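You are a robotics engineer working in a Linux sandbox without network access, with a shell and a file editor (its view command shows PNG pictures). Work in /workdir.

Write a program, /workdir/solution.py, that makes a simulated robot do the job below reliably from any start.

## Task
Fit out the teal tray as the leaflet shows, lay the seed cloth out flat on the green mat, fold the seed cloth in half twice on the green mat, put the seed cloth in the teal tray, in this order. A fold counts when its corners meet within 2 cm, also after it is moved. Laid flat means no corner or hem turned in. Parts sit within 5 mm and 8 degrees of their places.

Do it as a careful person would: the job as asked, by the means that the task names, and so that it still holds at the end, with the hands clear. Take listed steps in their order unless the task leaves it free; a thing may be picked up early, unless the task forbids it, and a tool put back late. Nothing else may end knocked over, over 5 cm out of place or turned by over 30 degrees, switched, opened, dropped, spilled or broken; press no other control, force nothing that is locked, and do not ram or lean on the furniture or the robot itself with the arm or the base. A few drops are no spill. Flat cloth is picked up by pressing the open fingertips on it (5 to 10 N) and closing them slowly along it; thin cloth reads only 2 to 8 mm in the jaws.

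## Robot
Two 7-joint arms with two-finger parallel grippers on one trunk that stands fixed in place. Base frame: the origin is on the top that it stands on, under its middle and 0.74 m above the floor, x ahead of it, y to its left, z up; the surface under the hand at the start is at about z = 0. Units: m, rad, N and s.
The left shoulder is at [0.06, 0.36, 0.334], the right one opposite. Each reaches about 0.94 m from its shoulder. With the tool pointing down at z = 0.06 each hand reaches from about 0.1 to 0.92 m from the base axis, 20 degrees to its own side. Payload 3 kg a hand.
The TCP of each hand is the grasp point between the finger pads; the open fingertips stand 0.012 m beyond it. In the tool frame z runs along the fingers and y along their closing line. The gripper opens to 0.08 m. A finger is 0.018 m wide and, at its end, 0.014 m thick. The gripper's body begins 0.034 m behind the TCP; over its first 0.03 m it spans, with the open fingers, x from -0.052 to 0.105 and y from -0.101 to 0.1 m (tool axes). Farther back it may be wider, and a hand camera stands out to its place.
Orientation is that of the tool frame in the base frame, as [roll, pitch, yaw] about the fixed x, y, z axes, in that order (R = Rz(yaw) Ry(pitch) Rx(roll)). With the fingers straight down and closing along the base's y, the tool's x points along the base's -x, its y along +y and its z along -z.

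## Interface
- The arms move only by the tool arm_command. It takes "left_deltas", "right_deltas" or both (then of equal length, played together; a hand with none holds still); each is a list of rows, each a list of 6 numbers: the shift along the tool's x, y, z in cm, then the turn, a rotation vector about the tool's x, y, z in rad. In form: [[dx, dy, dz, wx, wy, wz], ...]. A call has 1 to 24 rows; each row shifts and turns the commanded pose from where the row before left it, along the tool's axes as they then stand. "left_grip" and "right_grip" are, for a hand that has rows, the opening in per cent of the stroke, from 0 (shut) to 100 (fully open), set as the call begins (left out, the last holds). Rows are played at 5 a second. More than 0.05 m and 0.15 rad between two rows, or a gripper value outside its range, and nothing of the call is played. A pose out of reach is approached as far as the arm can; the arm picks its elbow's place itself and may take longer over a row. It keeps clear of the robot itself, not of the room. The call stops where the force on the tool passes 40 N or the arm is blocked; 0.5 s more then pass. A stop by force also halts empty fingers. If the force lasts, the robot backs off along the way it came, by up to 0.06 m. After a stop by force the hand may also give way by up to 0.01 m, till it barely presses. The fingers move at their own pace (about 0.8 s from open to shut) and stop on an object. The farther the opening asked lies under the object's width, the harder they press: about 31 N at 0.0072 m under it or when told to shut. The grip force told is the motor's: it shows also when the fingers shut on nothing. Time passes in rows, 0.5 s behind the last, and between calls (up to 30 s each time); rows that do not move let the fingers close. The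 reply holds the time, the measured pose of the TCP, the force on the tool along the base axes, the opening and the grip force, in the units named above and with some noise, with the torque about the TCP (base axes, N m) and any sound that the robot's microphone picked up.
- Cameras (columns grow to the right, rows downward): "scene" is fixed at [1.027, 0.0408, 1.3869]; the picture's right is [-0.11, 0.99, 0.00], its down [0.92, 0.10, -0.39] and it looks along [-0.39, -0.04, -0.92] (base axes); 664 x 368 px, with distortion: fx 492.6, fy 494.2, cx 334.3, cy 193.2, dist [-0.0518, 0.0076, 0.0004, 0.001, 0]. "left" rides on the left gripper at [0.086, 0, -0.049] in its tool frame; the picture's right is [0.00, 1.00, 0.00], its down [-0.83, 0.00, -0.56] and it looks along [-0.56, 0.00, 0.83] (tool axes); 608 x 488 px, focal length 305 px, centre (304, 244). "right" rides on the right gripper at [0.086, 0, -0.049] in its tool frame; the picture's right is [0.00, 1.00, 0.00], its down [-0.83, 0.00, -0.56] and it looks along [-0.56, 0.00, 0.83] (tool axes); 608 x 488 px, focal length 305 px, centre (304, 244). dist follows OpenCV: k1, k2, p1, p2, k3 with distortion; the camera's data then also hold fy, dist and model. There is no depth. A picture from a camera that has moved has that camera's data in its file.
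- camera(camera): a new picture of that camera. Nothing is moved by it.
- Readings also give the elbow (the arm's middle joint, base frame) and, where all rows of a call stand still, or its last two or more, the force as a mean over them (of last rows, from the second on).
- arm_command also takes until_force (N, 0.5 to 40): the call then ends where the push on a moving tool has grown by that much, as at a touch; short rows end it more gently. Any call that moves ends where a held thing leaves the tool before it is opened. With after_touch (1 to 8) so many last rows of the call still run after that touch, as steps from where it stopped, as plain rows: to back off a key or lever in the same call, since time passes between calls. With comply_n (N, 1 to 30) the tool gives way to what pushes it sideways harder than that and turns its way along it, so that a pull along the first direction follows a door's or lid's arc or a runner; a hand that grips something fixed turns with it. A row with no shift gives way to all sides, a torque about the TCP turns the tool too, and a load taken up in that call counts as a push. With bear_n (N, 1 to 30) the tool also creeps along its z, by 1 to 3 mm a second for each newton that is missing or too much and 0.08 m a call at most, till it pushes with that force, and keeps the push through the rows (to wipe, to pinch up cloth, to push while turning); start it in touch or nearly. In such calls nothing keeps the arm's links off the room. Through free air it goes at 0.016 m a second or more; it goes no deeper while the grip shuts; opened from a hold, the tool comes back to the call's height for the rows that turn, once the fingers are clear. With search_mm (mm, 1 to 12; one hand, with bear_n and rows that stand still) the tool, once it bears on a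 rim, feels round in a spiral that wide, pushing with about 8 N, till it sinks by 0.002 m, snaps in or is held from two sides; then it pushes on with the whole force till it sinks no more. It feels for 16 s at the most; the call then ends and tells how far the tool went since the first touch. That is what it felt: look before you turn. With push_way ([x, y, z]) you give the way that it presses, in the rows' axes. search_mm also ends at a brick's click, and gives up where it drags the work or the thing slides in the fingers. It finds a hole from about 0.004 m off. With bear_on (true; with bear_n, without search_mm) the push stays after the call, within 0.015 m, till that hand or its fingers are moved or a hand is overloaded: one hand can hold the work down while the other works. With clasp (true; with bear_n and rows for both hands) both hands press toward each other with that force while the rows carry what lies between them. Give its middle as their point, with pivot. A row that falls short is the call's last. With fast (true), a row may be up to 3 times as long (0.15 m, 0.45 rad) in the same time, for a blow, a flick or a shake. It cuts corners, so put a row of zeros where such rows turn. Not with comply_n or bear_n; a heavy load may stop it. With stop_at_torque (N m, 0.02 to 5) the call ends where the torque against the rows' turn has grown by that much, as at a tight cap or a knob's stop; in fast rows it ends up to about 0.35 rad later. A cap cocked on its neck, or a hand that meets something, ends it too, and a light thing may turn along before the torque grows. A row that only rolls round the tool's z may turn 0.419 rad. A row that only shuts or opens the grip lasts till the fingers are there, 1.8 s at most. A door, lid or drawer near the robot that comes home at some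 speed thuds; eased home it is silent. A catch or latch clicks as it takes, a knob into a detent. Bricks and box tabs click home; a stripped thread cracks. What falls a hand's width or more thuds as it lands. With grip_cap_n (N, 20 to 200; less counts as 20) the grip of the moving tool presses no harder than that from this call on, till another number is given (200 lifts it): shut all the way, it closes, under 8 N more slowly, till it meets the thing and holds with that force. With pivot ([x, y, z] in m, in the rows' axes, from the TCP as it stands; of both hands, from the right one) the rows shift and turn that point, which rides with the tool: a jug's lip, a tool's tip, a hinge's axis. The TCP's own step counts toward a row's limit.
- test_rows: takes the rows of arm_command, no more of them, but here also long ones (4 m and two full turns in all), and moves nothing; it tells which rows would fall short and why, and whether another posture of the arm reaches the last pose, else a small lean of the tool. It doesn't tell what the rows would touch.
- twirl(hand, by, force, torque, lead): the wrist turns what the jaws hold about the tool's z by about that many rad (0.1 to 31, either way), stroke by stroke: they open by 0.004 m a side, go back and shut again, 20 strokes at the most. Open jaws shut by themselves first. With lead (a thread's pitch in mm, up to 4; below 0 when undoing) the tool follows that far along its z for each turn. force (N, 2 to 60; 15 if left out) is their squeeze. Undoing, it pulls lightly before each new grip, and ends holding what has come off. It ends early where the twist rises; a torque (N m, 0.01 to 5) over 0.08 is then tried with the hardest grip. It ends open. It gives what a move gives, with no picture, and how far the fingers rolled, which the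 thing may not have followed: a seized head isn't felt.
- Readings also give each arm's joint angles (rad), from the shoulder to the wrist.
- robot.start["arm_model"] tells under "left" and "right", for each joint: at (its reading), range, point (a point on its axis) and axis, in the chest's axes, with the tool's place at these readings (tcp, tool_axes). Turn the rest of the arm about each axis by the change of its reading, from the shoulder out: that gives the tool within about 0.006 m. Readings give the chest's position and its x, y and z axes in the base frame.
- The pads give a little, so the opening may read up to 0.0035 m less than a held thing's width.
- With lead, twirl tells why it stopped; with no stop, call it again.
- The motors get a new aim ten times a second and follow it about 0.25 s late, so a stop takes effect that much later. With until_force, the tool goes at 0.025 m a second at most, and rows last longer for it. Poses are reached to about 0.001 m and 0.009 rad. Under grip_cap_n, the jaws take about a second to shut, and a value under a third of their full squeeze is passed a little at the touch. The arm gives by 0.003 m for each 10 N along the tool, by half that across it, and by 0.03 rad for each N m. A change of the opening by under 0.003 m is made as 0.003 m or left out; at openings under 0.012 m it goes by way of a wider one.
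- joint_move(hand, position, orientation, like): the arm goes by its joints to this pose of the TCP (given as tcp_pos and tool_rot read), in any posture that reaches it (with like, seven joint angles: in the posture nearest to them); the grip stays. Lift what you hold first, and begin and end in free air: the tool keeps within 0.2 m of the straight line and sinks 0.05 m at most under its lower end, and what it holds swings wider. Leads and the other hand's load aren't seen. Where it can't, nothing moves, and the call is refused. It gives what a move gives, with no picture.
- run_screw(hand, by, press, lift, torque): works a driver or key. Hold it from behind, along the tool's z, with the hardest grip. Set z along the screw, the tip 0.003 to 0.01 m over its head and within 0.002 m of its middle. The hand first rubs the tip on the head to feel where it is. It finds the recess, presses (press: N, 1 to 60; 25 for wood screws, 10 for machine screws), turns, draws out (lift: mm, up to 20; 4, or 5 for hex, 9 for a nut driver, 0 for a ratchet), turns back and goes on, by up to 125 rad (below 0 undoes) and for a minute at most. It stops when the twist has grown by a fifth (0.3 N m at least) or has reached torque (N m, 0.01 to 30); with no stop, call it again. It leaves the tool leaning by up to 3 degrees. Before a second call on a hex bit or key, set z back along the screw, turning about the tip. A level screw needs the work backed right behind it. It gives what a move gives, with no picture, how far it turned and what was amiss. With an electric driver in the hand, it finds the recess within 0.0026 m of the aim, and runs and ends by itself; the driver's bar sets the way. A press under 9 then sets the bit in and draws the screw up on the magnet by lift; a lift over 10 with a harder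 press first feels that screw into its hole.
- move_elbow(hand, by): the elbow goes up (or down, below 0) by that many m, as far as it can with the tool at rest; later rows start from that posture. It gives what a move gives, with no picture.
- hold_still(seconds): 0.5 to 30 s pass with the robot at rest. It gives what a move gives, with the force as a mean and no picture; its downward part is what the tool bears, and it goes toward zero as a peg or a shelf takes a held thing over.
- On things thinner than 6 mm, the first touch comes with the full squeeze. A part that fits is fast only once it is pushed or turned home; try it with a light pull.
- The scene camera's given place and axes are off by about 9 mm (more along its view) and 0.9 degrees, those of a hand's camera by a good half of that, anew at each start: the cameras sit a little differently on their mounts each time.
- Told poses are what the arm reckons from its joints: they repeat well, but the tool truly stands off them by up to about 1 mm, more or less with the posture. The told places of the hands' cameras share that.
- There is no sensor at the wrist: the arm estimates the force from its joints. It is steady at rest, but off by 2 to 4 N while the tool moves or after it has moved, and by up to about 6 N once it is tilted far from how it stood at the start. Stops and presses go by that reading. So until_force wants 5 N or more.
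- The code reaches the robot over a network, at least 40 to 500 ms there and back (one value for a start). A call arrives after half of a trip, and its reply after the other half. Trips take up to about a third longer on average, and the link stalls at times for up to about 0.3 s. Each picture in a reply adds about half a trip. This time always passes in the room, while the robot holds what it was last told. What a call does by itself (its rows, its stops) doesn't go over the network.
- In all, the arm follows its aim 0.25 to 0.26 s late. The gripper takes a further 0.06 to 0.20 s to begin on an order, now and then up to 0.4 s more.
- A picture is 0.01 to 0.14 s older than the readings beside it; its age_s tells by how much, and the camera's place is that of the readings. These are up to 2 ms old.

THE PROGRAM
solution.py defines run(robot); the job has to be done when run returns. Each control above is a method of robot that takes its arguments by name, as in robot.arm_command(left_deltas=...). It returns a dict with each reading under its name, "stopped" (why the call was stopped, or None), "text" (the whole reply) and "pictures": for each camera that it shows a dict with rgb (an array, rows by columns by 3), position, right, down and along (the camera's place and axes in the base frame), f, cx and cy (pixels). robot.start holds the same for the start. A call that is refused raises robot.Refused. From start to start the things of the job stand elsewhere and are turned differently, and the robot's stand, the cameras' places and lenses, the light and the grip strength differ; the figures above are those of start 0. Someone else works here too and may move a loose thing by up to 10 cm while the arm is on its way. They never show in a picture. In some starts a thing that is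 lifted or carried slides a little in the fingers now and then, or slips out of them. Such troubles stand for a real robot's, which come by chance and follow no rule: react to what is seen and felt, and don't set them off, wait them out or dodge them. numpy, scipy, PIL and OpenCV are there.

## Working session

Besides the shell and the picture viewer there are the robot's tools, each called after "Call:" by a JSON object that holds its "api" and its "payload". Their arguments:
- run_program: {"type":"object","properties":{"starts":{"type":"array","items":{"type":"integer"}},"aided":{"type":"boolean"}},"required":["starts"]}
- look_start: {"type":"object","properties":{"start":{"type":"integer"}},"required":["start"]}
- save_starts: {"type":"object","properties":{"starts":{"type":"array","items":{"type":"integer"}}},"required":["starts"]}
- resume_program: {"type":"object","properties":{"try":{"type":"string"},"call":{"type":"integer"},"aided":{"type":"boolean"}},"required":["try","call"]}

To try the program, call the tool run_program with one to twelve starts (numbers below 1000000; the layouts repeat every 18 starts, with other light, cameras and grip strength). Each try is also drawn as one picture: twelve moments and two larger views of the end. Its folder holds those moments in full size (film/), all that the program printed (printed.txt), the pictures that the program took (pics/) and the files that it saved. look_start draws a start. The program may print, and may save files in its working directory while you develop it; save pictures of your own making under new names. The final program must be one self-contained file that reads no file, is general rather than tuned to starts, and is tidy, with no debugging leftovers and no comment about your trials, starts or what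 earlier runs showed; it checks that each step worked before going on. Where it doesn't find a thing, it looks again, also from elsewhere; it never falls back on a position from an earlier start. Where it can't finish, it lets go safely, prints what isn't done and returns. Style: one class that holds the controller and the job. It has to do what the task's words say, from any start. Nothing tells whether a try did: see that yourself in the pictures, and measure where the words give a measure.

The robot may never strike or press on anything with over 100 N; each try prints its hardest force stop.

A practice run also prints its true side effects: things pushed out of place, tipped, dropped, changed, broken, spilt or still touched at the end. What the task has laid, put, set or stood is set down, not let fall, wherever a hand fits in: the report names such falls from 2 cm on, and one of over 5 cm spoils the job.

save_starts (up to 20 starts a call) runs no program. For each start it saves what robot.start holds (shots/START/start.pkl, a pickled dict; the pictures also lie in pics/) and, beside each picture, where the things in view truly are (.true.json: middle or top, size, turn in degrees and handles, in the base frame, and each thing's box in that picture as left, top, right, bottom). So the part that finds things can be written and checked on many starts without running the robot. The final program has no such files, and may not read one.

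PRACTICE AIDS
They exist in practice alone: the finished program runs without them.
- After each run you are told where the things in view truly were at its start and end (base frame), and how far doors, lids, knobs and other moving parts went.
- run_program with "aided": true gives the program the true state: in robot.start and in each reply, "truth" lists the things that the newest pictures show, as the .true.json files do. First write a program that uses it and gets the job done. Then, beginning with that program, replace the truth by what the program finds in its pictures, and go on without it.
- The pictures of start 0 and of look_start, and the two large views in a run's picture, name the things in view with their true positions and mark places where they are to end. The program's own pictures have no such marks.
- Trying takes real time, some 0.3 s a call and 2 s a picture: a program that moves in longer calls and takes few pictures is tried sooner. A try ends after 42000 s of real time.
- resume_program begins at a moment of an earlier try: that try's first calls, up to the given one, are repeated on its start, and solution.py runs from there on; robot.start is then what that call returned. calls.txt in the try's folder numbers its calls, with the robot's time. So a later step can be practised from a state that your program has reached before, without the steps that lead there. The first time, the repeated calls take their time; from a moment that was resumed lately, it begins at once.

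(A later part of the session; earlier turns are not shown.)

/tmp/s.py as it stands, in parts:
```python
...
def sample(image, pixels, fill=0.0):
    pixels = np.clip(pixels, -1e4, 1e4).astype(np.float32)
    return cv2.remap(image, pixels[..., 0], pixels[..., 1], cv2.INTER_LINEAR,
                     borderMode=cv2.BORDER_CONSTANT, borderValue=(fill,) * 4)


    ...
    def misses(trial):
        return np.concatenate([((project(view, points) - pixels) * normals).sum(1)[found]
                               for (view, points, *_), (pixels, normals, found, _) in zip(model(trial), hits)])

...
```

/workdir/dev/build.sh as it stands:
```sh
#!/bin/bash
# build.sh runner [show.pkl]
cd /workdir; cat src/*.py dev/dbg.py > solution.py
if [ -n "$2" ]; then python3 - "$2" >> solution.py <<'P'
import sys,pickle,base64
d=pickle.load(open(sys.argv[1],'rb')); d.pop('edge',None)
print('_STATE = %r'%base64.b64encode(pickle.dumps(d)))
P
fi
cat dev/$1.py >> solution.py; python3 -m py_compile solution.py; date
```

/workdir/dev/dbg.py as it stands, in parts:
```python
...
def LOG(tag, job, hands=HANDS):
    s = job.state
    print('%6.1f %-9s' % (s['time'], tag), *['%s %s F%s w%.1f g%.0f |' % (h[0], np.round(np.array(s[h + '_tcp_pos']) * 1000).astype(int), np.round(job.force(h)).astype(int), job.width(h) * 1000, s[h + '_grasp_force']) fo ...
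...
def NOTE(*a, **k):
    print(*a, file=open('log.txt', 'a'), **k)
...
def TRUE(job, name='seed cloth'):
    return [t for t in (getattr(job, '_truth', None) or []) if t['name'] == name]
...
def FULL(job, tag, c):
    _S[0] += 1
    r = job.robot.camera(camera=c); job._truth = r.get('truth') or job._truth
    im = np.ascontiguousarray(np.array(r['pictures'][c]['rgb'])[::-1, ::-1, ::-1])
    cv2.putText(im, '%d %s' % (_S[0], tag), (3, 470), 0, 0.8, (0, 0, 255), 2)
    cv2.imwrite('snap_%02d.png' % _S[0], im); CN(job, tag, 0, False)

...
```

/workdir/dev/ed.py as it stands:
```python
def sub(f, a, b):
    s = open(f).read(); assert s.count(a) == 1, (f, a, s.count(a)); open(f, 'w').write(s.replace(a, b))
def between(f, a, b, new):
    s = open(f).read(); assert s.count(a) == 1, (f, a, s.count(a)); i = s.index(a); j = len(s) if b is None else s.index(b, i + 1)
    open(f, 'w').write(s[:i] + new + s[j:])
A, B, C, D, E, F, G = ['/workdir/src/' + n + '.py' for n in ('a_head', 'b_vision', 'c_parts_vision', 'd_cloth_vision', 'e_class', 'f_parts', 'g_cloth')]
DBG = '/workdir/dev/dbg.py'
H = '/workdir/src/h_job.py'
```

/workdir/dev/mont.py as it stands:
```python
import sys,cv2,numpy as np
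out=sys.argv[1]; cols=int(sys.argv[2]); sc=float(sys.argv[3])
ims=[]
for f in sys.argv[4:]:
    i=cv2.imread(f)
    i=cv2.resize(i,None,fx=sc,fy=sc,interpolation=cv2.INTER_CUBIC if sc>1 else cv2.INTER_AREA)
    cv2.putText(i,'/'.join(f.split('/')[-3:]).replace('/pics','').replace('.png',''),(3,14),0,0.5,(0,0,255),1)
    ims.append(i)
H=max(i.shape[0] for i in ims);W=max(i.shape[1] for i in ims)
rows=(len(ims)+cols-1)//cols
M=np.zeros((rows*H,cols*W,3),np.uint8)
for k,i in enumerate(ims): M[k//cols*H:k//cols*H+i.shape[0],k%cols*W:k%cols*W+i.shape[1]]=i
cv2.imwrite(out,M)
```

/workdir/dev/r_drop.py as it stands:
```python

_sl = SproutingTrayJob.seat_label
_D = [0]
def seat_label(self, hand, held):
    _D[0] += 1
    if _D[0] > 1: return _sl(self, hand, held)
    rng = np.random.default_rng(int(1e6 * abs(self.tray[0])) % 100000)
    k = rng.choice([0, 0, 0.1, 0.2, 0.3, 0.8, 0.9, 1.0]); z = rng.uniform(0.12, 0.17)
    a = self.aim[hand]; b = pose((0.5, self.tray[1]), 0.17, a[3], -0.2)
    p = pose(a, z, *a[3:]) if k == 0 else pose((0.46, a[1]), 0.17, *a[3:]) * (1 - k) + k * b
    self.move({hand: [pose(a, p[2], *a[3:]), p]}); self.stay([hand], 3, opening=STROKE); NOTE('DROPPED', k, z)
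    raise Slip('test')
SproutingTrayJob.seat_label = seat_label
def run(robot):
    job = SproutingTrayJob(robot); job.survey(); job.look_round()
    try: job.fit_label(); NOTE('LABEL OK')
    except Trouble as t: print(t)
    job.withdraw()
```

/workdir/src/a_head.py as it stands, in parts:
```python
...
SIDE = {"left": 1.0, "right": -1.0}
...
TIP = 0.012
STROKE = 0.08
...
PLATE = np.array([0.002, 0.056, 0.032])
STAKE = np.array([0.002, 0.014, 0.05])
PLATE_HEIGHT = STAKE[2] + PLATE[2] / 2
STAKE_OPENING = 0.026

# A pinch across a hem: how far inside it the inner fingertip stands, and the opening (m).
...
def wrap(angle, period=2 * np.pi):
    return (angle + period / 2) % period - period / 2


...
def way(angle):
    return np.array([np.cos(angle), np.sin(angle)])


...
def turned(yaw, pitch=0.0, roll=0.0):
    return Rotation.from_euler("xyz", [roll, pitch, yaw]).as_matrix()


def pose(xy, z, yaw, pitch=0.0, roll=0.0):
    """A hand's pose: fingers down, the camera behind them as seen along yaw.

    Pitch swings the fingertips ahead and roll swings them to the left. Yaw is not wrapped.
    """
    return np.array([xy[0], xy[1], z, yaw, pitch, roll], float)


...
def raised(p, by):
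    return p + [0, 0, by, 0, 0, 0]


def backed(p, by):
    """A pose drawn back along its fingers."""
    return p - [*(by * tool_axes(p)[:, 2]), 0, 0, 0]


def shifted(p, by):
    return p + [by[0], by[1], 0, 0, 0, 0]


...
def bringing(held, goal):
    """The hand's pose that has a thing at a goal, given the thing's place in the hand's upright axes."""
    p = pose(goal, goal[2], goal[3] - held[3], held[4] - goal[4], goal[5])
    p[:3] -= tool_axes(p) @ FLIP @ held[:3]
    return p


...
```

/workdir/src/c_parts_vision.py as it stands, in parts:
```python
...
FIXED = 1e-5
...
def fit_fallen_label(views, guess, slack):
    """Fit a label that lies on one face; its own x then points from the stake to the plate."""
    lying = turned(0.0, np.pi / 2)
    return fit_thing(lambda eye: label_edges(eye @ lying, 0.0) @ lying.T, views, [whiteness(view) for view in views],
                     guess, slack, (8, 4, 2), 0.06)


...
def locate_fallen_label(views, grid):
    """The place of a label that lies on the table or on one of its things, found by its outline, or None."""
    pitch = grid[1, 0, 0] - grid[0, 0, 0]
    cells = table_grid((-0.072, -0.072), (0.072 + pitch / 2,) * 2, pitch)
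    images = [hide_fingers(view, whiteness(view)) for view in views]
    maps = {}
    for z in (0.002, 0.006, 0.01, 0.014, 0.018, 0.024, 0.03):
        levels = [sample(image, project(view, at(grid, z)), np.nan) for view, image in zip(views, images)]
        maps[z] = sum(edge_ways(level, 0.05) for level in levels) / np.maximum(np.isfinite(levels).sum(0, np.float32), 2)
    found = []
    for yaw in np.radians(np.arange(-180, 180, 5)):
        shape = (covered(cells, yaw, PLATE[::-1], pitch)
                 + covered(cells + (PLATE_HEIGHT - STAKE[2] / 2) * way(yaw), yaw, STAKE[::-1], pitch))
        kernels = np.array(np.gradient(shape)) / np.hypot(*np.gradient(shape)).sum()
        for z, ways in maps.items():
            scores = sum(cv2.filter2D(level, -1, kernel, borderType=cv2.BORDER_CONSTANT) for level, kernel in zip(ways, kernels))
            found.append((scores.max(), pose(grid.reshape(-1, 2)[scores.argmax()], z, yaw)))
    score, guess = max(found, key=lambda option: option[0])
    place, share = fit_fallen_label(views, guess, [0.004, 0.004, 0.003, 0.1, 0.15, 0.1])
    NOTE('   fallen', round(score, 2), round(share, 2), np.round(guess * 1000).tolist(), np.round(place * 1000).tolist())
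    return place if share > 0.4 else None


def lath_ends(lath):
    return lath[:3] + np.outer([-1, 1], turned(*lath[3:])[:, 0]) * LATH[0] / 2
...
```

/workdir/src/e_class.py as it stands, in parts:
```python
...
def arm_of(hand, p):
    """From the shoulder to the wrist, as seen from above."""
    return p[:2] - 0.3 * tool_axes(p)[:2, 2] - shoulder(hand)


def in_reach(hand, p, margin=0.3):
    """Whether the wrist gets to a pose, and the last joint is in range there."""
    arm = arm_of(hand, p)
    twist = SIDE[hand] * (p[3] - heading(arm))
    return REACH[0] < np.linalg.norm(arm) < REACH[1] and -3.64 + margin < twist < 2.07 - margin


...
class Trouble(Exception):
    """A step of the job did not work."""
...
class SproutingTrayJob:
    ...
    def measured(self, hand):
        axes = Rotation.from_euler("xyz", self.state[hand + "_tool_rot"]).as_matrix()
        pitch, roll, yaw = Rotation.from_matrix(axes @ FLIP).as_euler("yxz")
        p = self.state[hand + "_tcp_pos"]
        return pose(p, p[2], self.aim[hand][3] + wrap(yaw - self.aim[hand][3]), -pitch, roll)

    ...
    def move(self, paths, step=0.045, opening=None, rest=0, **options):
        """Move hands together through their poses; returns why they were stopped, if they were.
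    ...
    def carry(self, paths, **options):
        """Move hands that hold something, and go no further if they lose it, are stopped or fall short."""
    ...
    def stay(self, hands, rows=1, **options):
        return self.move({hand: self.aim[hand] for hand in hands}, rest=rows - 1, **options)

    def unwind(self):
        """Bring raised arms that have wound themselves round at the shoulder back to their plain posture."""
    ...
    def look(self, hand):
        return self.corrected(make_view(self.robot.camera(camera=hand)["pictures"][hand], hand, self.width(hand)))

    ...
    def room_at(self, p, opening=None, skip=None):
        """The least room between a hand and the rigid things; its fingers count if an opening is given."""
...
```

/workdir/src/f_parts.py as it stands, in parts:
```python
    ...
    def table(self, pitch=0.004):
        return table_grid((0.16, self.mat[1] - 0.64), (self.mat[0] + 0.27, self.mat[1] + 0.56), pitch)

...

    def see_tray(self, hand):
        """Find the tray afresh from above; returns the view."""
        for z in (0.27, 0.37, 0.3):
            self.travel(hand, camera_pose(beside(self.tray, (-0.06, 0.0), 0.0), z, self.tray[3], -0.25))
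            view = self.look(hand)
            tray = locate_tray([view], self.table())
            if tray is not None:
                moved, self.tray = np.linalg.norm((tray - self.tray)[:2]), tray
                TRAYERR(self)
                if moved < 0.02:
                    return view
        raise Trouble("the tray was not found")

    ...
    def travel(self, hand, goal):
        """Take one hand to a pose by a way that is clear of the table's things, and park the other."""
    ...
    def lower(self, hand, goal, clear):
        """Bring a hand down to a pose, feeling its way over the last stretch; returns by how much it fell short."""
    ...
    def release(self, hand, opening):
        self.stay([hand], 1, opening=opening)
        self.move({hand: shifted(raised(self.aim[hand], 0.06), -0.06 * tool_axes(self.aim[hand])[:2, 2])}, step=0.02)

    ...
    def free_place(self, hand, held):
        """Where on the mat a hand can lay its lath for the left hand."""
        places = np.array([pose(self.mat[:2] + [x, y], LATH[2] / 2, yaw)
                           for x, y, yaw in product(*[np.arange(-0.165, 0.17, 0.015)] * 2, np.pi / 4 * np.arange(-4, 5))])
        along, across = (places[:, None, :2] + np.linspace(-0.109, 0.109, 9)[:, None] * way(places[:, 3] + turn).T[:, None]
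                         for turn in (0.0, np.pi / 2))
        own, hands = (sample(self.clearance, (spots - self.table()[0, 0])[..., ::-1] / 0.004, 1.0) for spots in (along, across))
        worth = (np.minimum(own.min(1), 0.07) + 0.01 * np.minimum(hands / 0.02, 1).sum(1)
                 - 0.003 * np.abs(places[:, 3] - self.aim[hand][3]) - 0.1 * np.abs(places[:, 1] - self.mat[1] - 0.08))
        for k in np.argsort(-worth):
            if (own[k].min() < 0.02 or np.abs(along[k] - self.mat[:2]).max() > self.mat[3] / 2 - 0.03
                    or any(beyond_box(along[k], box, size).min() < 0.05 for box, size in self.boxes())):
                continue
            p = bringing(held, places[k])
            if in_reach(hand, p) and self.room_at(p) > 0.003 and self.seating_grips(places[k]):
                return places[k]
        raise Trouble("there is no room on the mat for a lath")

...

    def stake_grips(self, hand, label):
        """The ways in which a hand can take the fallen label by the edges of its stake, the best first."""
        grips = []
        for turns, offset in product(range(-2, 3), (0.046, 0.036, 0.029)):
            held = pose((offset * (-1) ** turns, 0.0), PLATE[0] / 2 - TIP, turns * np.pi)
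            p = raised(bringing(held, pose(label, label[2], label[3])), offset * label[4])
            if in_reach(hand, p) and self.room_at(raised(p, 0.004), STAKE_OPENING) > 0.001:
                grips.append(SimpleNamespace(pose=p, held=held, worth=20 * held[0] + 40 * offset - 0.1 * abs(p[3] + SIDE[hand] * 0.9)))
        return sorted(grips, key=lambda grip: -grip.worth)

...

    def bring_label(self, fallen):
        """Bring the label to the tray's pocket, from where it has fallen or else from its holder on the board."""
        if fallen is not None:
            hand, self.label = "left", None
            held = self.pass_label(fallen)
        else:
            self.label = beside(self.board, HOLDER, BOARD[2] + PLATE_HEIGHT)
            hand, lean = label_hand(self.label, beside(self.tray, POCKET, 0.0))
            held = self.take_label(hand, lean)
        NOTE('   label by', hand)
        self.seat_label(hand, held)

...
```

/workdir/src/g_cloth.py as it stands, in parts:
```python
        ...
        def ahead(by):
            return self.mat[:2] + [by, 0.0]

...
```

Call:
{"api": "run_program", "payload": {"starts": [30,31,32,33,34,35,23,25], "aided": true}}

```text
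start 30: the program ran to its end; ended at 140 s after 78 calls; force stops 0; side effects: none; picture: runs/109_start30/film.png
truly, at the start (base frame, m): teal tray middle [0.536, 0.227, 0.016], turned 79.0 degrees; bamboo lath middle [0.569, -0.535, 0.015], turned 63.0 degrees; bamboo lath middle [0.556, -0.444, 0.022], turned 91.0 degrees; bamboo lath middle [0.555, -0.39, 0.022], turned 91.0 degrees; bamboo lath middle [0.612, -0.336, 0.022], turned 86.0 degrees; white seed label middle [0.386, -0.39, 0.049], turned 91.0 degrees; seed cloth middle [0.513, -0.054, 0.021], its own corners [[0.611, -0.07, 0.013], [0.545, -0.035, 0.001], [0.427, -0.02, 0.001], [0.536, -0.104, 0.001]], 15% lying open; green mat top [0.51, -0.095, 0.0], turned 90.0 degrees; teal tray top [0.542, 0.225, 0.016], turned 79.0 degrees; parts board middle [0.526, -0.417, 0.014], turned 91.0 degrees; leaflet middle [0.208, -0.085, 0.133], turned 83.0 degrees
truly, at the end (base frame, m): teal tray middle [0.536, 0.226, 0.016], turned 79.0 degrees; bamboo lath middle [0.569, -0.535, 0.015], turned 63.0 degrees; bamboo lath middle [0.556, -0.444, 0.022], turned 91.0 degrees; bamboo lath middle [0.555, -0.39, 0.022], turned 91.0 degrees; bamboo lath middle [0.612, -0.336, 0.022], turned 86.0 degrees; white seed label middle [0.423, 0.249, 0.053], turned 79.0 degrees; seed cloth middle [0.513, -0.054, 0.021], its own corners [[0.611, -0.07, 0.013], [0.545, -0.035, 0.001], [0.427, -0.02, 0.001], [0.536, -0.104, 0.001]], 15% lying open; green mat top [0.51, -0.095, 0.0], turned 90.0 degrees; teal tray top [0.543, 0.225, 0.016], turned 79.0 degrees; leaflet middle [0.208, -0.085, 0.133], turned 83.0 degrees; parts board middle [0.526, -0.417, 0.014], turned 91.0 degrees

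start 31: the program ran to its end; ended at 173 s after 98 calls; force stops 0; side effects: none; picture: runs/109_start31/film.png
truly, at the start (base frame, m): teal tray middle [0.535, 0.322, 0.016], turned 94.0 degrees; bamboo lath middle [0.502, -0.472, 0.01], turned -58.0 degrees; bamboo lath middle [0.55, -0.338, 0.022], turned 80.0 degrees; bamboo lath middle [0.56, -0.284, 0.022], turned 80.0 degrees; bamboo lath middle [0.569, -0.231, 0.022], turned 80.0 degrees; white seed label middle [0.394, -0.251, 0.049], turned 80.0 degrees; seed cloth middle [0.49, -0.059, 0.021], its own corners [[0.587, -0.042, 0.018], [0.52, -0.035, 0.001], [0.401, -0.048, 0.001], [0.523, -0.089, 0.001]], 16% lying open; green mat top [0.51, 0.005, 0.0], turned 90.0 degrees; teal tray top [0.542, 0.322, 0.016], turned 94.0 degrees; parts board middle [0.525, -0.306, 0.014], turned 80.0 degrees; leaflet middle [0.202, 0.021, 0.133], turned 93.0 degrees
truly, at the end (base frame, m): teal tray middle [0.536, 0.321, 0.016], turned 94.0 degrees; bamboo lath middle [0.502, -0.472, 0.01], turned -58.0 degrees; bamboo lath middle [0.55, -0.338, 0.022], turned 80.0 degrees; bamboo lath middle [0.56, -0.284, 0.022], turned 80.0 degrees; bamboo lath middle [0.569, -0.231, 0.022], turned 80.0 degrees; white seed label middle [0.419, 0.315, 0.053], turned 94.0 degrees; seed cloth middle [0.49, -0.059, 0.021], its own corners [[0.587, -0.042, 0.018], [0.52, -0.035, 0.001], [0.401, -0.048, 0.001], [0.523, -0.089, 0.001]], 16% lying open; green mat top [0.51, 0.005, 0.0], turned 90.0 degrees; teal tray top [0.542, 0.322, 0.016], turned 94.0 degrees; leaflet middle [0.202, 0.021, 0.133], turned 93.0 degrees; parts board middle [0.525, -0.306, 0.014], turned 80.0 degrees

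start 32: the program ran to its end; ended at 183 s after 97 calls; force stops 0; side effects: none; picture: runs/109_start32/film.png
truly, at the start (base frame, m): teal tray middle [0.507, 0.321, 0.016], turned 87.0 degrees; bamboo lath middle [0.511, -0.497, 0.011], turned 165.0 degrees; bamboo lath middle [0.546, -0.349, 0.022], turned 88.0 degrees; bamboo lath middle [0.548, -0.295, 0.022], turned 88.0 degrees; bamboo lath middle [0.549, -0.241, 0.022], turned 88.0 degrees; white seed label middle [0.379, -0.286, 0.049], turned 88.0 degrees; seed cloth middle [0.446, 0.018, 0.025], its own corners [[0.547, 0.01, 0.008], [0.459, 0.01, 0.001], [0.386, 0.028, 0.001], [0.476, -0.001, 0.039]], 16% lying open; green mat top [0.51, 0.005, 0.0], turned 90.0 degrees; teal tray top [0.514, 0.321, 0.016], turned 87.0 degrees; parts board middle [0.517, -0.321, 0.014], turned 88.0 degrees
truly, at the end (base frame, m): teal tray middle [0.507, 0.321, 0.016], turned 87.0 degrees; bamboo lath middle [0.511, -0.497, 0.011], turned 165.0 degrees; bamboo lath middle [0.546, -0.349, 0.022], turned 88.0 degrees; bamboo lath middle [0.547, -0.295, 0.022], turned 88.0 degrees; bamboo lath middle [0.549, -0.241, 0.022], turned 88.0 degrees; white seed label middle [0.393, 0.326, 0.053], turned 87.0 degrees; seed cloth middle [0.446, 0.018, 0.025], its own corners [[0.547, 0.01, 0.008], [0.459, 0.01, 0.001], [0.386, 0.028, 0.001], [0.476, -0.001, 0.039]], 16% lying open; green mat top [0.51, 0.005, 0.0], turned 90.0 degrees; teal tray top [0.514, 0.32, 0.016], turned 87.0 degrees; leaflet middle [0.194, -0.019, 0.133], turned 93.0 degrees; parts board middle [0.517, -0.321, 0.014], turned 88.0 degrees

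start 33: the program ran to its end; ended at 163 s after 79 calls; force stops 0; side effects: none; picture: runs/109_start33/film.png
truly, at the start (base frame, m): teal tray middle [0.512, 0.328, 0.016], turned 88.0 degrees; bamboo lath middle [0.503, -0.438, 0.014], turned 105.0 degrees; bamboo lath middle [0.534, -0.343, 0.022], turned 88.0 degrees; bamboo lath middle [0.536, -0.289, 0.022], turned 88.0 degrees; bamboo lath middle [0.587, -0.211, 0.013], turned 111.0 degrees; white seed label middle [0.367, -0.281, 0.049], turned 88.0 degrees; seed cloth middle [0.535, -0.025, 0.021], its own corners [[0.628, 0.011, 0.011], [0.568, 0.001, 0.001], [0.45, -0.004, 0.002], [0.571, -0.075, 0.001]], 16% lying open; green mat top [0.51, 0.005, 0.0], turned 90.0 degrees; teal tray top [0.519, 0.328, 0.016], turned 88.0 degrees; parts board middle [0.505, -0.315, 0.014], turned 88.0 degrees
truly, at the end (base frame, m): teal tray middle [0.513, 0.328, 0.016], turned 88.0 degrees; bamboo lath middle [0.502, -0.438, 0.014], turned 105.0 degrees; bamboo lath middle [0.534, -0.343, 0.022], turned 88.0 degrees; bamboo lath middle [0.536, -0.289, 0.022], turned 88.0 degrees; bamboo lath middle [0.587, -0.21, 0.013], turned 111.0 degrees; white seed label middle [0.398, 0.332, 0.053], turned -92.0 degrees; seed cloth middle [0.535, -0.025, 0.021], its own corners [[0.628, 0.011, 0.011], [0.568, 0.001, 0.001], [0.45, -0.004, 0.002], [0.571, -0.075, 0.001]], 16% lying open; green mat top [0.51, 0.005, 0.0], turned 90.0 degrees; teal tray top [0.52, 0.328, 0.016], turned 88.0 degrees; parts board middle [0.505, -0.315, 0.014], turned 88.0 degrees; leaflet middle [0.173, 0.012, 0.133], turned 90.0 degrees

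start 34: the program ran to its end; ended at 168 s after 77 calls; force stops 0; side effects: none; picture: runs/109_start34/film.png
truly, at the start (base frame, m): teal tray middle [0.529, 0.32, 0.016], turned 88.0 degrees; bamboo lath middle [0.556, -0.466, 0.01], turned 117.0 degrees; bamboo lath middle [0.544, -0.342, 0.022], turned 88.0 degrees; bamboo lath middle [0.546, -0.288, 0.022], turned 88.0 degrees; bamboo lath middle [0.548, -0.234, 0.022], turned 88.0 degrees; white seed label middle [0.377, -0.28, 0.049], turned 88.0 degrees; seed cloth middle [0.512, 0.004, 0.025], its own corners [[0.61, 0.024, 0.013], [0.527, 0.016, 0.001], [0.417, 0.003, 0.001], [0.543, -0.028, 0.033]], 14% lying open; green mat top [0.51, 0.005, 0.0], turned 90.0 degrees; teal tray top [0.536, 0.32, 0.016], turned 88.0 degrees; parts board middle [0.515, -0.314, 0.014], turned 88.0 degrees; leaflet middle [0.188, -0.021, 0.133], turned 94.0 degrees
truly, at the end (base frame, m): teal tray middle [0.53, 0.32, 0.016], turned 88.0 degrees; bamboo lath middle [0.556, -0.466, 0.01], turned 117.0 degrees; bamboo lath middle [0.544, -0.342, 0.022], turned 88.0 degrees; bamboo lath middle [0.546, -0.288, 0.022], turned 88.0 degrees; bamboo lath middle [0.548, -0.234, 0.022], turned 88.0 degrees; white seed label middle [0.413, 0.323, 0.053], turned -92.0 degrees; seed cloth middle [0.512, 0.004, 0.024], its own corners [[0.61, 0.023, 0.013], [0.527, 0.016, 0.001], [0.417, 0.005, 0.001], [0.556, -0.029, 0.035]], 15% lying open; green mat top [0.51, 0.005, 0.0], turned 90.0 degrees; teal tray top [0.536, 0.32, 0.016], turned 88.0 degrees; leaflet middle [0.188, -0.021, 0.133], turned 94.0 degrees; parts board middle [0.515, -0.314, 0.014], turned 88.0 degrees

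start 35: the program ran to its end; ended at 242 s after 105 calls; force stops 0; side effects: none; picture: runs/109_start35/film.png
truly, at the start (base frame, m): teal tray middle [0.522, 0.37, 0.016], turned 86.0 degrees; bamboo lath middle [0.461, -0.39, 0.012], turned -86.0 degrees; bamboo lath middle [0.539, -0.297, 0.022], turned 95.0 degrees; bamboo lath middle [0.535, -0.243, 0.022], turned 95.0 degrees; bamboo lath middle [0.529, -0.156, 0.006], turned -85.0 degrees; white seed label middle [0.366, -0.255, 0.049], turned 95.0 degrees; seed cloth middle [0.513, 0.03, 0.025], its own corners [[0.621, 0.017, 0.031], [0.548, 0.04, 0.001], [0.424, 0.037, 0.001], [0.541, 0.002, 0.033]], 15% lying open; green mat top [0.51, 0.055, 0.0], turned 90.0 degrees; teal tray top [0.529, 0.37, 0.016], turned 86.0 degrees; parts board middle [0.507, -0.273, 0.014], turned 95.0 degrees; leaflet middle [0.189, 0.063, 0.133], turned 84.0 degrees
truly, at the end (base frame, m): teal tray middle [0.522, 0.37, 0.016], turned 86.0 degrees; bamboo lath middle [0.461, -0.39, 0.012], turned -86.0 degrees; bamboo lath middle [0.539, -0.297, 0.022], turned 95.0 degrees; bamboo lath middle [0.535, -0.243, 0.022], turned 95.0 degrees; bamboo lath middle [0.529, -0.156, 0.006], turned -85.0 degrees; white seed label middle [0.421, -0.138, 0.001], turned 107.0 degrees; seed cloth middle [0.513, 0.03, 0.025], its own corners [[0.621, 0.017, 0.031], [0.548, 0.04, 0.001], [0.424, 0.037, 0.001], [0.541, 0.002, 0.033]], 15% lying open; green mat top [0.51, 0.055, 0.0], turned 90.0 degrees; teal tray top [0.529, 0.37, 0.016], turned 86.0 degrees; parts board middle [0.507, -0.273, 0.014], turned 95.0 degrees
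the label is not in the tray's pocket

start 23: the program ran to its end; ended at 479 s after 211 calls; force stops 0; side effects: none; picture: runs/109_start23/film.png
truly, at the start (base frame, m): teal tray middle [0.509, 0.225, 0.016], turned 83.0 degrees; bamboo lath middle [0.424, -0.535, 0.011], turned 61.0 degrees; bamboo lath middle [0.519, -0.441, 0.022], turned 84.0 degrees; bamboo lath middle [0.525, -0.387, 0.022], turned 84.0 degrees; bamboo lath middle [0.422, -0.312, 0.019], turned -98.0 degrees; white seed label middle [0.357, -0.366, 0.049], turned 84.0 degrees; seed cloth middle [0.474, -0.092, 0.021], its own corners [[0.575, -0.084, 0.012], [0.502, -0.07, 0.001], [0.387, -0.08, 0.001], [0.489, -0.13, 0.001]], 17% lying open; green mat top [0.51, -0.095, 0.0], turned 90.0 degrees; teal tray top [0.515, 0.224, 0.016], turned 83.0 degrees; parts board middle [0.492, -0.411, 0.014], turned 84.0 degrees
truly, at the end (base frame, m): teal tray middle [0.51, 0.228, 0.016], turned 83.0 degrees; bamboo lath middle [0.424, -0.535, 0.011], turned 61.0 degrees; bamboo lath middle [0.519, -0.441, 0.022], turned 84.0 degrees; bamboo lath middle [0.525, -0.387, 0.022], turned 84.0 degrees; bamboo lath middle [0.422, -0.312, 0.019], turned -98.0 degrees; white seed label middle [0.444, 0.088, 0.001], turned 105.0 degrees; seed cloth middle [0.474, -0.092, 0.021], its own corners [[0.575, -0.084, 0.012], [0.502, -0.07, 0.001], [0.387, -0.08, 0.001], [0.489, -0.13, 0.001]], 17% lying open; green mat top [0.51, -0.095, 0.0], turned 90.0 degrees; teal tray top [0.517, 0.227, 0.016], turned 83.0 degrees; parts board middle [0.492, -0.411, 0.014], turned 84.0 degrees
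the label is not in the tray's pocket

start 25: the program ran to its end; ended at 178 s after 103 calls; force stops 0; side effects: none; picture: runs/109_start25/film.png
truly, at the start (base frame, m): teal tray middle [0.508, 0.233, 0.016], turned 88.0 degrees; bamboo lath middle [0.456, -0.515, 0.018], turned 108.0 degrees; bamboo lath middle [0.548, -0.435, 0.022], turned 89.0 degrees; bamboo lath middle [0.549, -0.381, 0.022], turned 89.0 degrees; bamboo lath middle [0.512, -0.314, 0.022], turned 94.0 degrees; white seed label middle [0.381, -0.374, 0.049], turned 89.0 degrees; seed cloth middle [0.515, -0.073, 0.024], its own corners [[0.618, -0.055, 0.026], [0.548, -0.05, 0.001], [0.447, -0.044, 0.001], [0.551, -0.106, 0.001]], 15% lying open; green mat top [0.51, -0.095, 0.0], turned 90.0 degrees; teal tray top [0.515, 0.232, 0.016], turned 88.0 degrees; parts board middle [0.519, -0.408, 0.014], turned 89.0 degrees
truly, at the end (base frame, m): teal tray middle [0.508, 0.233, 0.016], turned 88.0 degrees; bamboo lath middle [0.456, -0.515, 0.018], turned 108.0 degrees; bamboo lath middle [0.548, -0.435, 0.022], turned 89.0 degrees; bamboo lath middle [0.549, -0.381, 0.022], turned 89.0 degrees; bamboo lath middle [0.512, -0.314, 0.022], turned 94.0 degrees; white seed label middle [0.393, 0.238, 0.053], turned 88.0 degrees; seed cloth middle [0.515, -0.073, 0.024], its own corners [[0.618, -0.055, 0.026], [0.548, -0.05, 0.001], [0.447, -0.044, 0.001], [0.551, -0.106, 0.001]], 15% lying open; teal tray top [0.515, 0.233, 0.016], turned 88.0 degrees; leaflet middle [0.195, -0.077, 0.133], turned 90.0 degrees
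```

```bash
cd /workdir && for s in 30 31 32 33 34 25; do echo == $s; grep -E "DROPPED|fallen|hover|TROUBLE|SHORT|FORCE|ELBOW|short" runs/109_start$s/log.txt | cut -c1-150; done; echo; sed -n '/DROPPED/,$p' runs/109_start31/log.txt | grep -E "down|shut|lifted|passing|in hand" | cut -c1-110; for s in 35 23; do echo == $s; grep -E "DROPPED|fallen|hover|TROUBLE|SHORT|FORCE|ELBOW|short|lifted" runs/109_start$s/log.txt | cut -c1-150; done
```

```text
== 30
DROPPED 0.8 0.12839966600826797
TROUBLE test
   fallen 0.84 0.83 [554.0, 47.0, 2.0, -87.0, 0.0, 0.0] [554.0, 46.0, 2.0, -100.0, 6.0, -22.0]
   hover label right [553.0, 47.0, 2.0, -101.0, 6.0, -22.0] 1.0 0.046 [([0.529, 0.048, 0.001], -96.0, 90)]
   short -0.6
== 31
DROPPED 0.0 0.13400979585356015
TROUBLE test
   fallen 0.54 0.41 [714.0, 201.0, 2.0, 0.0, 0.0, 0.0] [714.0, 202.0, -0.0, -3.0, 16.0, -10.0]
   hover label left [714.0, 202.0, -0.0, -5.0, 16.0, -10.0] 0.36 0.036 [([0.393, -0.251, 0.049], 80.0, 3)]
TROUBLE the fallen label could not be taken
   fallen 0.59 0.36 [714.0, 201.0, 2.0, 0.0, 0.0, 0.0] [714.0, 202.0, -0.0, -6.0, 21.0, -23.0]
   short -0.5
== 32
DROPPED 0.1 0.1260093443613347
TROUBLE test
   fallen 0.87 0.78 [376.0, -175.0, 2.0, 2705.0, 0.0, 0.0] [376.0, -173.0, 3.0, 2671.0, -3.0, -17.0]
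   hover label left [376.0, -173.0, 3.0, 2669.0, -3.0, -17.0] 0.92 0.029 [([0.399, -0.184, 0.001], 63.0, 90)]
   hover label right [630.0, -115.0, 1.0, 2359.0, -0.0, 0.0] 0.55 0.046 [([0.647, -0.133, 0.001], 45.0, 90)]
   short 1.0
== 33
DROPPED 0.3 0.13496598097231222
TROUBLE test
   fallen 0.85 0.84 [548.0, -173.0, 2.0, -1047.0, 0.0, 0.0] [548.0, -172.0, 2.0, -1072.0, 2.0, -9.0]
   hover label right [549.0, -173.0, 2.0, -1079.0, 2.0, -9.0] 0.86 0.046 [([0.537, -0.151, 0.001], 28.0, 90)]
 139.1 SHORT right [ 0.55  -0.12   0.28   1.571  0.785  0.   ] off 33 [-1.13  0.92  1.51  2.36 -0.35  0.48 -1.05] [0.2421, -0.5551, 0.522] stopped in 
 142.6 SHORT right [ 0.5   -0.495  0.38   0.3    0.     0.   ] off 420 [-1.13  0.92  1.51  2.36 -0.35  0.48 -1.05] [0.243, -0.5551, 0.5221] stopped in
   short -0.8
 159.1 SHORT right [ 0.5   -0.495  0.38   0.3    0.     0.   ] off 420 [-1.13  0.92  1.51  2.37 -0.35  0.48 -1.05] [0.242, -0.555, 0.5219] stopped in 
== 34
DROPPED 0.3 0.1433426798315069
TROUBLE test
   fallen 0.84 0.83 [536.0, -103.0, 2.0, 0.0, 0.0, 0.0] [537.0, -104.0, 2.0, -9.0, -0.0, 7.0]
   hover label right [537.0, -103.0, 2.0, -10.0, -0.0, 7.0] 1.0 0.046 [([0.511, -0.103, 0.001], 90.0, 90)]
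   short -0.4
== 25
DROPPED 0.9 0.1691768948050047
TROUBLE test
   fallen 0.8 0.93 [428.0, 176.0, 10.0, 3054.0, 0.0, 0.0] [430.0, 176.0, 16.0, 3056.0, -160.0, 19.0]
   hover label right [430.0, 177.0, 16.0, 3063.0, -160.0, 19.0] 0.95 0.046 [([0.455, 0.174, 0.011], 85.0, 82)]
   hover label right [635.0, -193.0, 1.0, 3157.0, 0.0, -0.0] 1.0 0.046 [([0.661, -0.193, 0.001], 91.0, 90)]
   short -0.5

  92.4 down      l [677 202  12] F[ 1 -1  0] w25.6 g0 |  rt138
  94.7 shut      l [677 202  12] F[ 1 -1  0] w17.6 g0 |  rt140
  95.8 shut      l [677 202  12] F[ 1 -1  0] w0.0 g28 |  rt141
  97.1 lifted    l [678 202  22] F[ 0  0 -1] w0.0 g28 |  rt142
 152.9 shut      l [ 392 -250   78] F[ 1 -3  0] w56.0 g36 |  rt199
   in hand [0.8, 0.4, -4.7, 3.8, -29.9, -4.2] 0.94 [ 0.5 -0.7]
== 35
DROPPED 0.2 0.126066660486507
TROUBLE test
   fallen 0.91 0.92 [396.0, -145.0, 2.0, -2880.0, 0.0, 0.0] [397.0, -146.0, 2.0, -2845.0, 2.0, -6.0]
TROUBLE the fallen label cannot be reached
   fallen 0.91 0.93 [396.0, -145.0, 2.0, -2880.0, 0.0, 0.0] [397.0, -146.0, 2.0, -2849.0, -1.0, -2.0]
TROUBLE the fallen label cannot be reached
   fallen 0.88 0.89 [396.0, -145.0, 2.0, -2880.0, 0.0, 0.0] [397.0, -146.0, 2.0, -2848.0, 6.0, -7.0]
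TROUBLE the fallen label cannot be reached
   fallen 0.9 0.92 [396.0, -145.0, 2.0, -2880.0, 0.0, 0.0] [397.0, -146.0, 2.0, -2848.0, 2.0, -2.0]
TROUBLE the fallen label cannot be reached
   fallen 0.9 0.92 [396.0, -145.0, 2.0, -2880.0, 0.0, 0.0] [397.0, -146.0, 2.0, -2848.0, 0.0, -6.0]
TROUBLE the fallen label cannot be reached
   fallen 0.88 0.89 [396.0, -145.0, 2.0, -2880.0, 0.0, 0.0] [397.0, -146.0, 2.0, -2848.0, 5.0, -7.0]
TROUBLE the fallen label cannot be reached
   fallen 0.9 0.92 [396.0, -145.0, 2.0, -2880.0, 0.0, 0.0] [397.0, -146.0, 2.0, -2848.0, -0.0, -4.0]
== 23
DROPPED 0.8 0.15127824586018912
TROUBLE test
   fallen 0.89 0.83 [420.0, 81.0, 2.0, -2880.0, 0.0, 0.0] [419.0, 81.0, 2.0, -2886.0, -6.0, -21.0]
   hover label right [419.0, 81.0, 2.0, -2881.0, -6.0, -21.0] 0.97 0.029 [([0.444, 0.088, 0.001], 105.0, 90)]
 119.2 lifted    r [447  89  53] F[ 0  1 -1] w0.0 g18 |  rt159
TROUBLE the fallen label could not be taken
   fallen 0.91 0.89 [420.0, 81.0, 2.0, -2880.0, 0.0, 0.0] [419.0, 81.0, 2.0, -2882.0, 3.0, -26.0]
   hover label right [419.0, 81.0, 2.0, -2880.0, 3.0, -26.0] 0.95 0.029 [([0.444, 0.088, 0.001], 105.0, 90)]
 185.7 lifted    r [447  88  34] F[-2 -1  0] w0.0 g16 |  rt225
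TROUBLE the fallen label could not be taken
   fallen 0.83 0.76 [420.0, 81.0, 2.0, -2880.0, 0.0, 0.0] [419.0, 80.0, 2.0, -2879.0, -2.0, -19.0]
   hover label right [419.0, 81.0, 2.0, -2880.0, -2.0, -19.0] 0.97 0.036 [([0.444, 0.088, 0.001], 105.0, 90)]
 249.1 lifted    r [453  90  36] F[-2 -1  1] w0.0 g15 |  rt287
TROUBLE the fallen label could not be taken
   fallen 0.9 0.86 [420.0, 81.0, 2.0, -2880.0, 0.0, 0.0] [419.0, 81.0, 2.0, -2879.0, -5.0, -24.0]
   hover label right [419.0, 81.0, 2.0, -2880.0, -5.0, -24.0] 0.94 0.036 [([0.444, 0.088, 0.001], 105.0, 90)]
 311.6 lifted    r [454  90  36] F[-2  1  0] w0.0 g17 |  rt345
TROUBLE the fallen label could not be taken
   fallen 0.92 0.91 [420.0, 81.0, 2.0, -2880.0, 0.0, 0.0] [419.0, 81.0, 2.0, -2882.0, 2.0, -24.0]
   hover label right [419.0, 81.0, 2.0, -2880.0, 2.0, -24.0] 0.94 0.036 [([0.444, 0.088, 0.001], 105.0, 90)]
 377.2 lifted    r [454  90  36] F[ 0  1 -1] w0.0 g18 |  rt408
TROUBLE the fallen label could not be taken
   fallen 0.84 0.77 [420.0, 81.0, 2.0, -2880.0, 0.0, 0.0] [419.0, 80.0, 2.0, -2878.0, -7.0, -21.0]
   hover label right [419.0, 81.0, 2.0, -2879.0, -7.0, -21.0] 0.97 0.036 [([0.444, 0.088, 0.001], 105.0, 90)]
 440.3 lifted    r [454  90  36] F[-1  0  0] w0.0 g18 |  rt464
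TROUBLE the fallen label could not be taken
   fallen 0.9 0.85 [420.0, 81.0, 2.0, -2880.0, 0.0, 0.0] [419.0, 81.0, 2.0, -2880.0, -7.0, -19.0]
```

```bash
cd /workdir && python dev/mont.py v/a.png 4 0.55 runs/109_start30/snap_0[123].png runs/109_start33/snap_0[123].png runs/109_start23/snap_0[1-4].png $(ls runs/109_start35/pics/*right.png | tail -1) $(ls runs/109_start23/pics/*left.png | tail -1)
```

```text
(no output)
```

View /workdir/v/a.png

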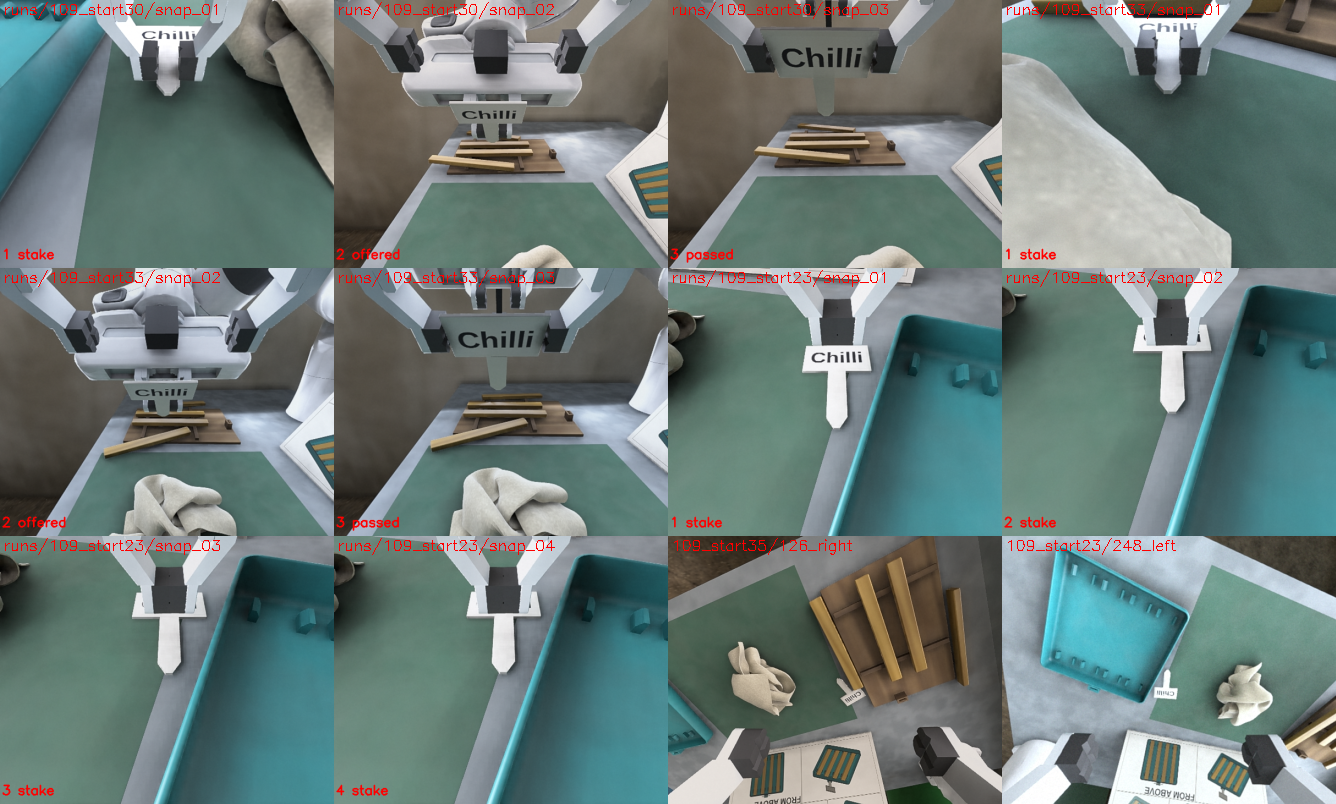

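```bash
cd /workdir && grep -E "SHORT" runs/109_start33/log.txt | head -1 | cut -c120-420; sed -n '/DROPPED/,$p' runs/109_start33/log.txt | grep -E "down|shut|lifted|passing|in hand|unwind" | cut -c1-130; sed -n '/DROPPED/,$p' runs/109_start32/log.txt | grep -E "down|shut|lifted|passing|in hand|unwind" | cut -c1-130
```

```text
21, -0.5551, 0.522] stopped in row 6 (right hand): the arm was blocked (forearm on something outside); the commanded pose is now the measured one || right joints allow a turn about the tool's z of: [4.014, -3.142] the right forearm leant on something, up to 61 N hardest press of base, trunk or arm so
 111.3 down      r [ 528 -132   13] F[ 2 -1  2] w25.8 g1 |  rt155
 114.2 shut      r [ 528 -132   13] F[2 0 2] w17.6 g0 |  rt158
 115.7 shut      r [ 528 -132   13] F[2 0 2] w12.9 g34 |  rt160
 117.2 lifted    r [ 528 -133   22] F[1 0 0] w12.9 g34 |  rt162
 133.6 passing   l [550   8 224] F[-1  0 -1] w59.9 g0 | r [549 -35 195] F[ 2  1 -1] w12.9 g34 |  rt185
 135.6 passing   l [550   8 224] F[-1  0 -1] w56.0 g34 | r [550 -35 195] F[ 2  1 -1] w12.9 g34 |  rt188
   in hand [-0.5, 0.3, -6.3, 1.3, -192.4, -8.7] 0.95 [ 0.2 -1. ]
  97.5 down      l [ 402 -186   12] F[-1  1  6] w26.4 g0 |  rt148
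 100.2 shut      l [ 402 -187   12] F[-1  1  5] w17.5 g0 |  rt150
 101.6 shut      l [ 403 -187   12] F[0 0 5] w12.9 g26 |  rt152
 102.9 lifted    l [ 403 -187   20] F[ 1 -1  0] w12.9 g26 |  rt155
 135.3 down      r [ 663 -147   12] F[-1  1 -1] w26.4 g0 |  rt186
 137.8 shut      r [ 663 -147   12] F[-1  0 -1] w18.5 g0 |  rt188
 139.2 shut      r [ 663 -147   12] F[-1  0 -1] w12.9 g25 |  rt190
 140.5 lifted    r [ 662 -147   22] F[-1  0 -2] w12.9 g26 |  rt192
 152.2 passing   l [549   7 223] F[ 1  1 -2] w60.1 g0 | r [549 -36 195] F[1 1 0] w12.9 g26 |  rt209
 154.1 passing   l [549   7 223] F[ 1  1 -2] w56.1 g26 | r [549 -36 195] F[1 1 0] w12.9 g26 |  rt211
   in hand [-0.0, 0.3, -4.0, -9.9, -178.1, 0.8] 0.8 [ 1.2 -1.3]
```

```bash
cd /workdir && python - <<'E'
import sys; sys.path.insert(0,'dev')
from ed import *
sub(C,"    return place if share > 0.4 else None\n\n\ndef lath_ends","    return place if score > 0.62 and share > 0.55 else None\n\n\ndef lath_ends")
between(F,'    def stake_grips(self','    def bring_label(self','''    def fallen_grips(self, hand, label):
        """The ways in which a hand can take the fallen label by two edges, of its stake or beside it; the best first."""
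        grips = []
        spots = [((-offset, 0.0), 0.0, STAKE[1]) for offset in (0.046, 0.036, 0.028)]
        spots += [((0.0, aside), np.pi / 2, PLATE[2]) for aside in (0.02, -0.02)]
        for turns, (spot, turn, width) in product(range(-2, 3), spots):
            turn += turns * np.pi
            held = pose(-(spot @ turned(turn)[:2, :2]), PLATE[0] / 2 - TIP, -turn)
            p = raised(bringing(held, pose(label, label[2], label[3])), turned(*label[3:])[2, :2] @ spot)
            room = min(self.room_at(raised(p, 0.004), width + 0.012), self.room_at(raised(p, 0.024), width + 0.036))
            missed = sum(np.linalg.norm((miss - p)[:2]) < 0.006 for miss in self.misses)
            if in_reach(hand, p) and room > 0.0005:
                worth = 20 * held[0] - 40 * spot[0] - 0.1 * abs(p[3] + SIDE[hand] * 0.9) - 4 * missed
                grips.append(SimpleNamespace(pose=p, held=held, width=width, worth=worth))
        return sorted(grips, key=lambda grip: -grip.worth)

    def take_fallen(self, hand, label):
        """Take the fallen label with the fingertips just clear of what it lies on; returns its place in the hand."""
        grip = self.fallen_grips(hand, label)[0]
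        self.move({hand: self.aim[hand]}, opening=STROKE)
        self.travel(hand, raised(grip.pose, 0.09))
        now, share = fit_fallen_label([self.look(hand)], label, [0.006, 0.006, FIXED, 0.1, FIXED, FIXED])
        NOTE('   hover label', hand, np.round(now * 1000).tolist(), round(share, 2), grip.held[:2].round(3), [(t['centre'], t['yaw'], t['tilt']) for t in TRUE(self, 'white seed label')])
        if share < 0.3:
            raise Trouble("the label is no longer where it was seen")
        self.stay([hand], 1, opening=grip.width + 0.012)
        goal = bringing(grip.held, pose(now, now[2], now[3]))
        self.lower(hand, pose(goal, max(grip.pose[2] - 0.007, TIP - 0.002), goal[3]), 0.025)
        self.stay([hand], 2)
        LOG('down', self, [hand])
        self.move({hand: pose(self.aim[hand], self.measured(hand)[2], goal[3])}, rest=1)
        for gap in (grip.width + 0.004, 0.0):
            self.stay([hand], 2, opening=gap)
        self.move({hand: raised(self.aim[hand], 0.01)}, step=0.004)
        LOG('lifted', self, [hand]); FULL(self, 'stake', hand)
        if abs(self.width(hand) - grip.width) > 0.005:
            self.misses.append(grip.pose)
            self.release(hand, grip.width + 0.012)
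            raise Trouble("the fallen label could not be taken")
        return grip.held

    def can_pass(self, label):
        """Whether the fallen label lies flat, and so that the right hand can take its stake with the plate ahead."""
        return np.abs(label[4:]).max() < 0.08 and any(grip.held[0] > 0.04 for grip in self.fallen_grips("right", label)[:1])

    def lay_label(self, hand, held):
        """Lay the label on a free part of the mat, ready for the right hand; returns its place."""
        places = np.array([pose(self.mat[:2] + [x, y], PLATE[0] / 2, yaw)
                           for x, y, yaw in product(*[np.arange(-0.12, 0.13, 0.02)] * 2, held[3] + np.pi / 4 * np.arange(-4, 5))])
        room = self.clear_of_cloth(places[:, None, :2] + np.linspace(-0.09, 0.0, 4)[:, None] * way(places[:, 3]).T[:, None])
        worth = np.minimum(room.min(1), 0.08) + 0.05 * places[:, 0] - 0.003 * np.abs(places[:, 3] - held[3] - self.aim[hand][3])
        for place in places[np.argsort(-worth)]:
            goal = bringing(held, place)
            if in_reach(hand, goal) and self.room_at(goal, STROKE) > 0.003 and self.can_pass(place):
                self.travel(hand, raised(goal, 0.1))
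                self.lower(hand, raised(goal, 0.001), 0.025)
                self.release(hand, self.width(hand) + 0.012)
                return np.append(place[:3], [wrap(place[3]), 0.0, 0.0])
        raise Trouble("there is no room on the mat for the label")

    def pass_label(self, label):
        """Pick up the fallen label and pass it to the left hand, which takes its plate; returns its place in that hand."""
        if not self.can_pass(label):
            options = [(grip.worth - 10 * abs(np.linalg.norm(arm_of(hand, grip.pose)) - 0.6), hand)
                       for hand in HANDS for grip in self.fallen_grips(hand, label)[:1]]
            if not options:
                raise Trouble("the fallen label cannot be reached")
            hand = max(options)[1]
            label = self.lay_label(hand, self.take_fallen(hand, label))
        given, held = self.take_fallen("right", label), pose((0.0, 0.0), -0.004, 0.0, -0.2)
        offer, take = (bringing(place, pose(self.mat[:2] + [0.06, 0.08], 0.22, side * np.pi / 2, -np.pi / 4 + 0.1 * side))
                       for place, side in ((given, 1), (held, -1)))
        upright = pose(offer, offer[2], offer[3])
        self.travel("right", upright)
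        self.unwind()
        self.carry({"right": offer})
        self.move({"left": [backed(take, 0.14), backed(take, 0.05)]}, opening=STROKE, rest=1)
        self.carry({"right": offer})
        if self.move({"left": take}, step=0.01, rest=1) or np.linalg.norm((self.aim["left"] - take)[:3]) > 0.004:
            raise Trouble("the hands could not meet")
        for gap in (PLATE[1] + 0.004, 0.0):
            self.stay(["left"], 2, opening=gap)
        LOG('passing', self); NOTE('   joints', *[self.state[h + '_joint angles'] for h in HANDS])
        self.stay(["right"], 2, opening=STAKE[1] + 0.012)
        self.move({"right": [backed(offer, 0.06), shifted(raised(upright, 0.05), (0.0, -0.16))]}, step=0.02)
        self.carry({"left": pose(take[:2] + [0.0, 0.08], take[2], take[3])})
        return held

''')
sub(A,'STAKE_OPENING = 0.026\n','')
sub(F,'''        own, hands = (sample(self.clearance, (spots - self.table()[0, 0])[..., ::-1] / 0.004, 1.0) for spots in (along, across))
''','''        own, hands = self.clear_of_cloth(along), self.clear_of_cloth(across)
''')
sub(F,'''    def see_tray(self, hand):''','''    def clear_of_cloth(self, spots):
        """How far spots are from whatever lay on the mat at the last look round."""
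        return sample(self.clearance, (spots - self.table()[0, 0])[..., ::-1] / 0.004, 1.0)

    def see_tray(self, hand):''')
E
sed -i 's/k = rng.choice(\[0, 0, 0.1, 0.2, 0.3, 0.8, 0.9, 1.0\]); z = rng.uniform(0.12, 0.17)/k = rng.choice([0, 0, 0, 0, 0, 0.02, 0.85]); z = rng.uniform(0.14, 0.17)/; s/p = pose(a, z, \*a\[3:\]) if/p = pose(a[:2] + rng.normal(0, 0.006, 2), z, *a[3:]) if/' dev/r_drop.py; dev/build.sh r_drop
```

```text
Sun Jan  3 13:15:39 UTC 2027
```

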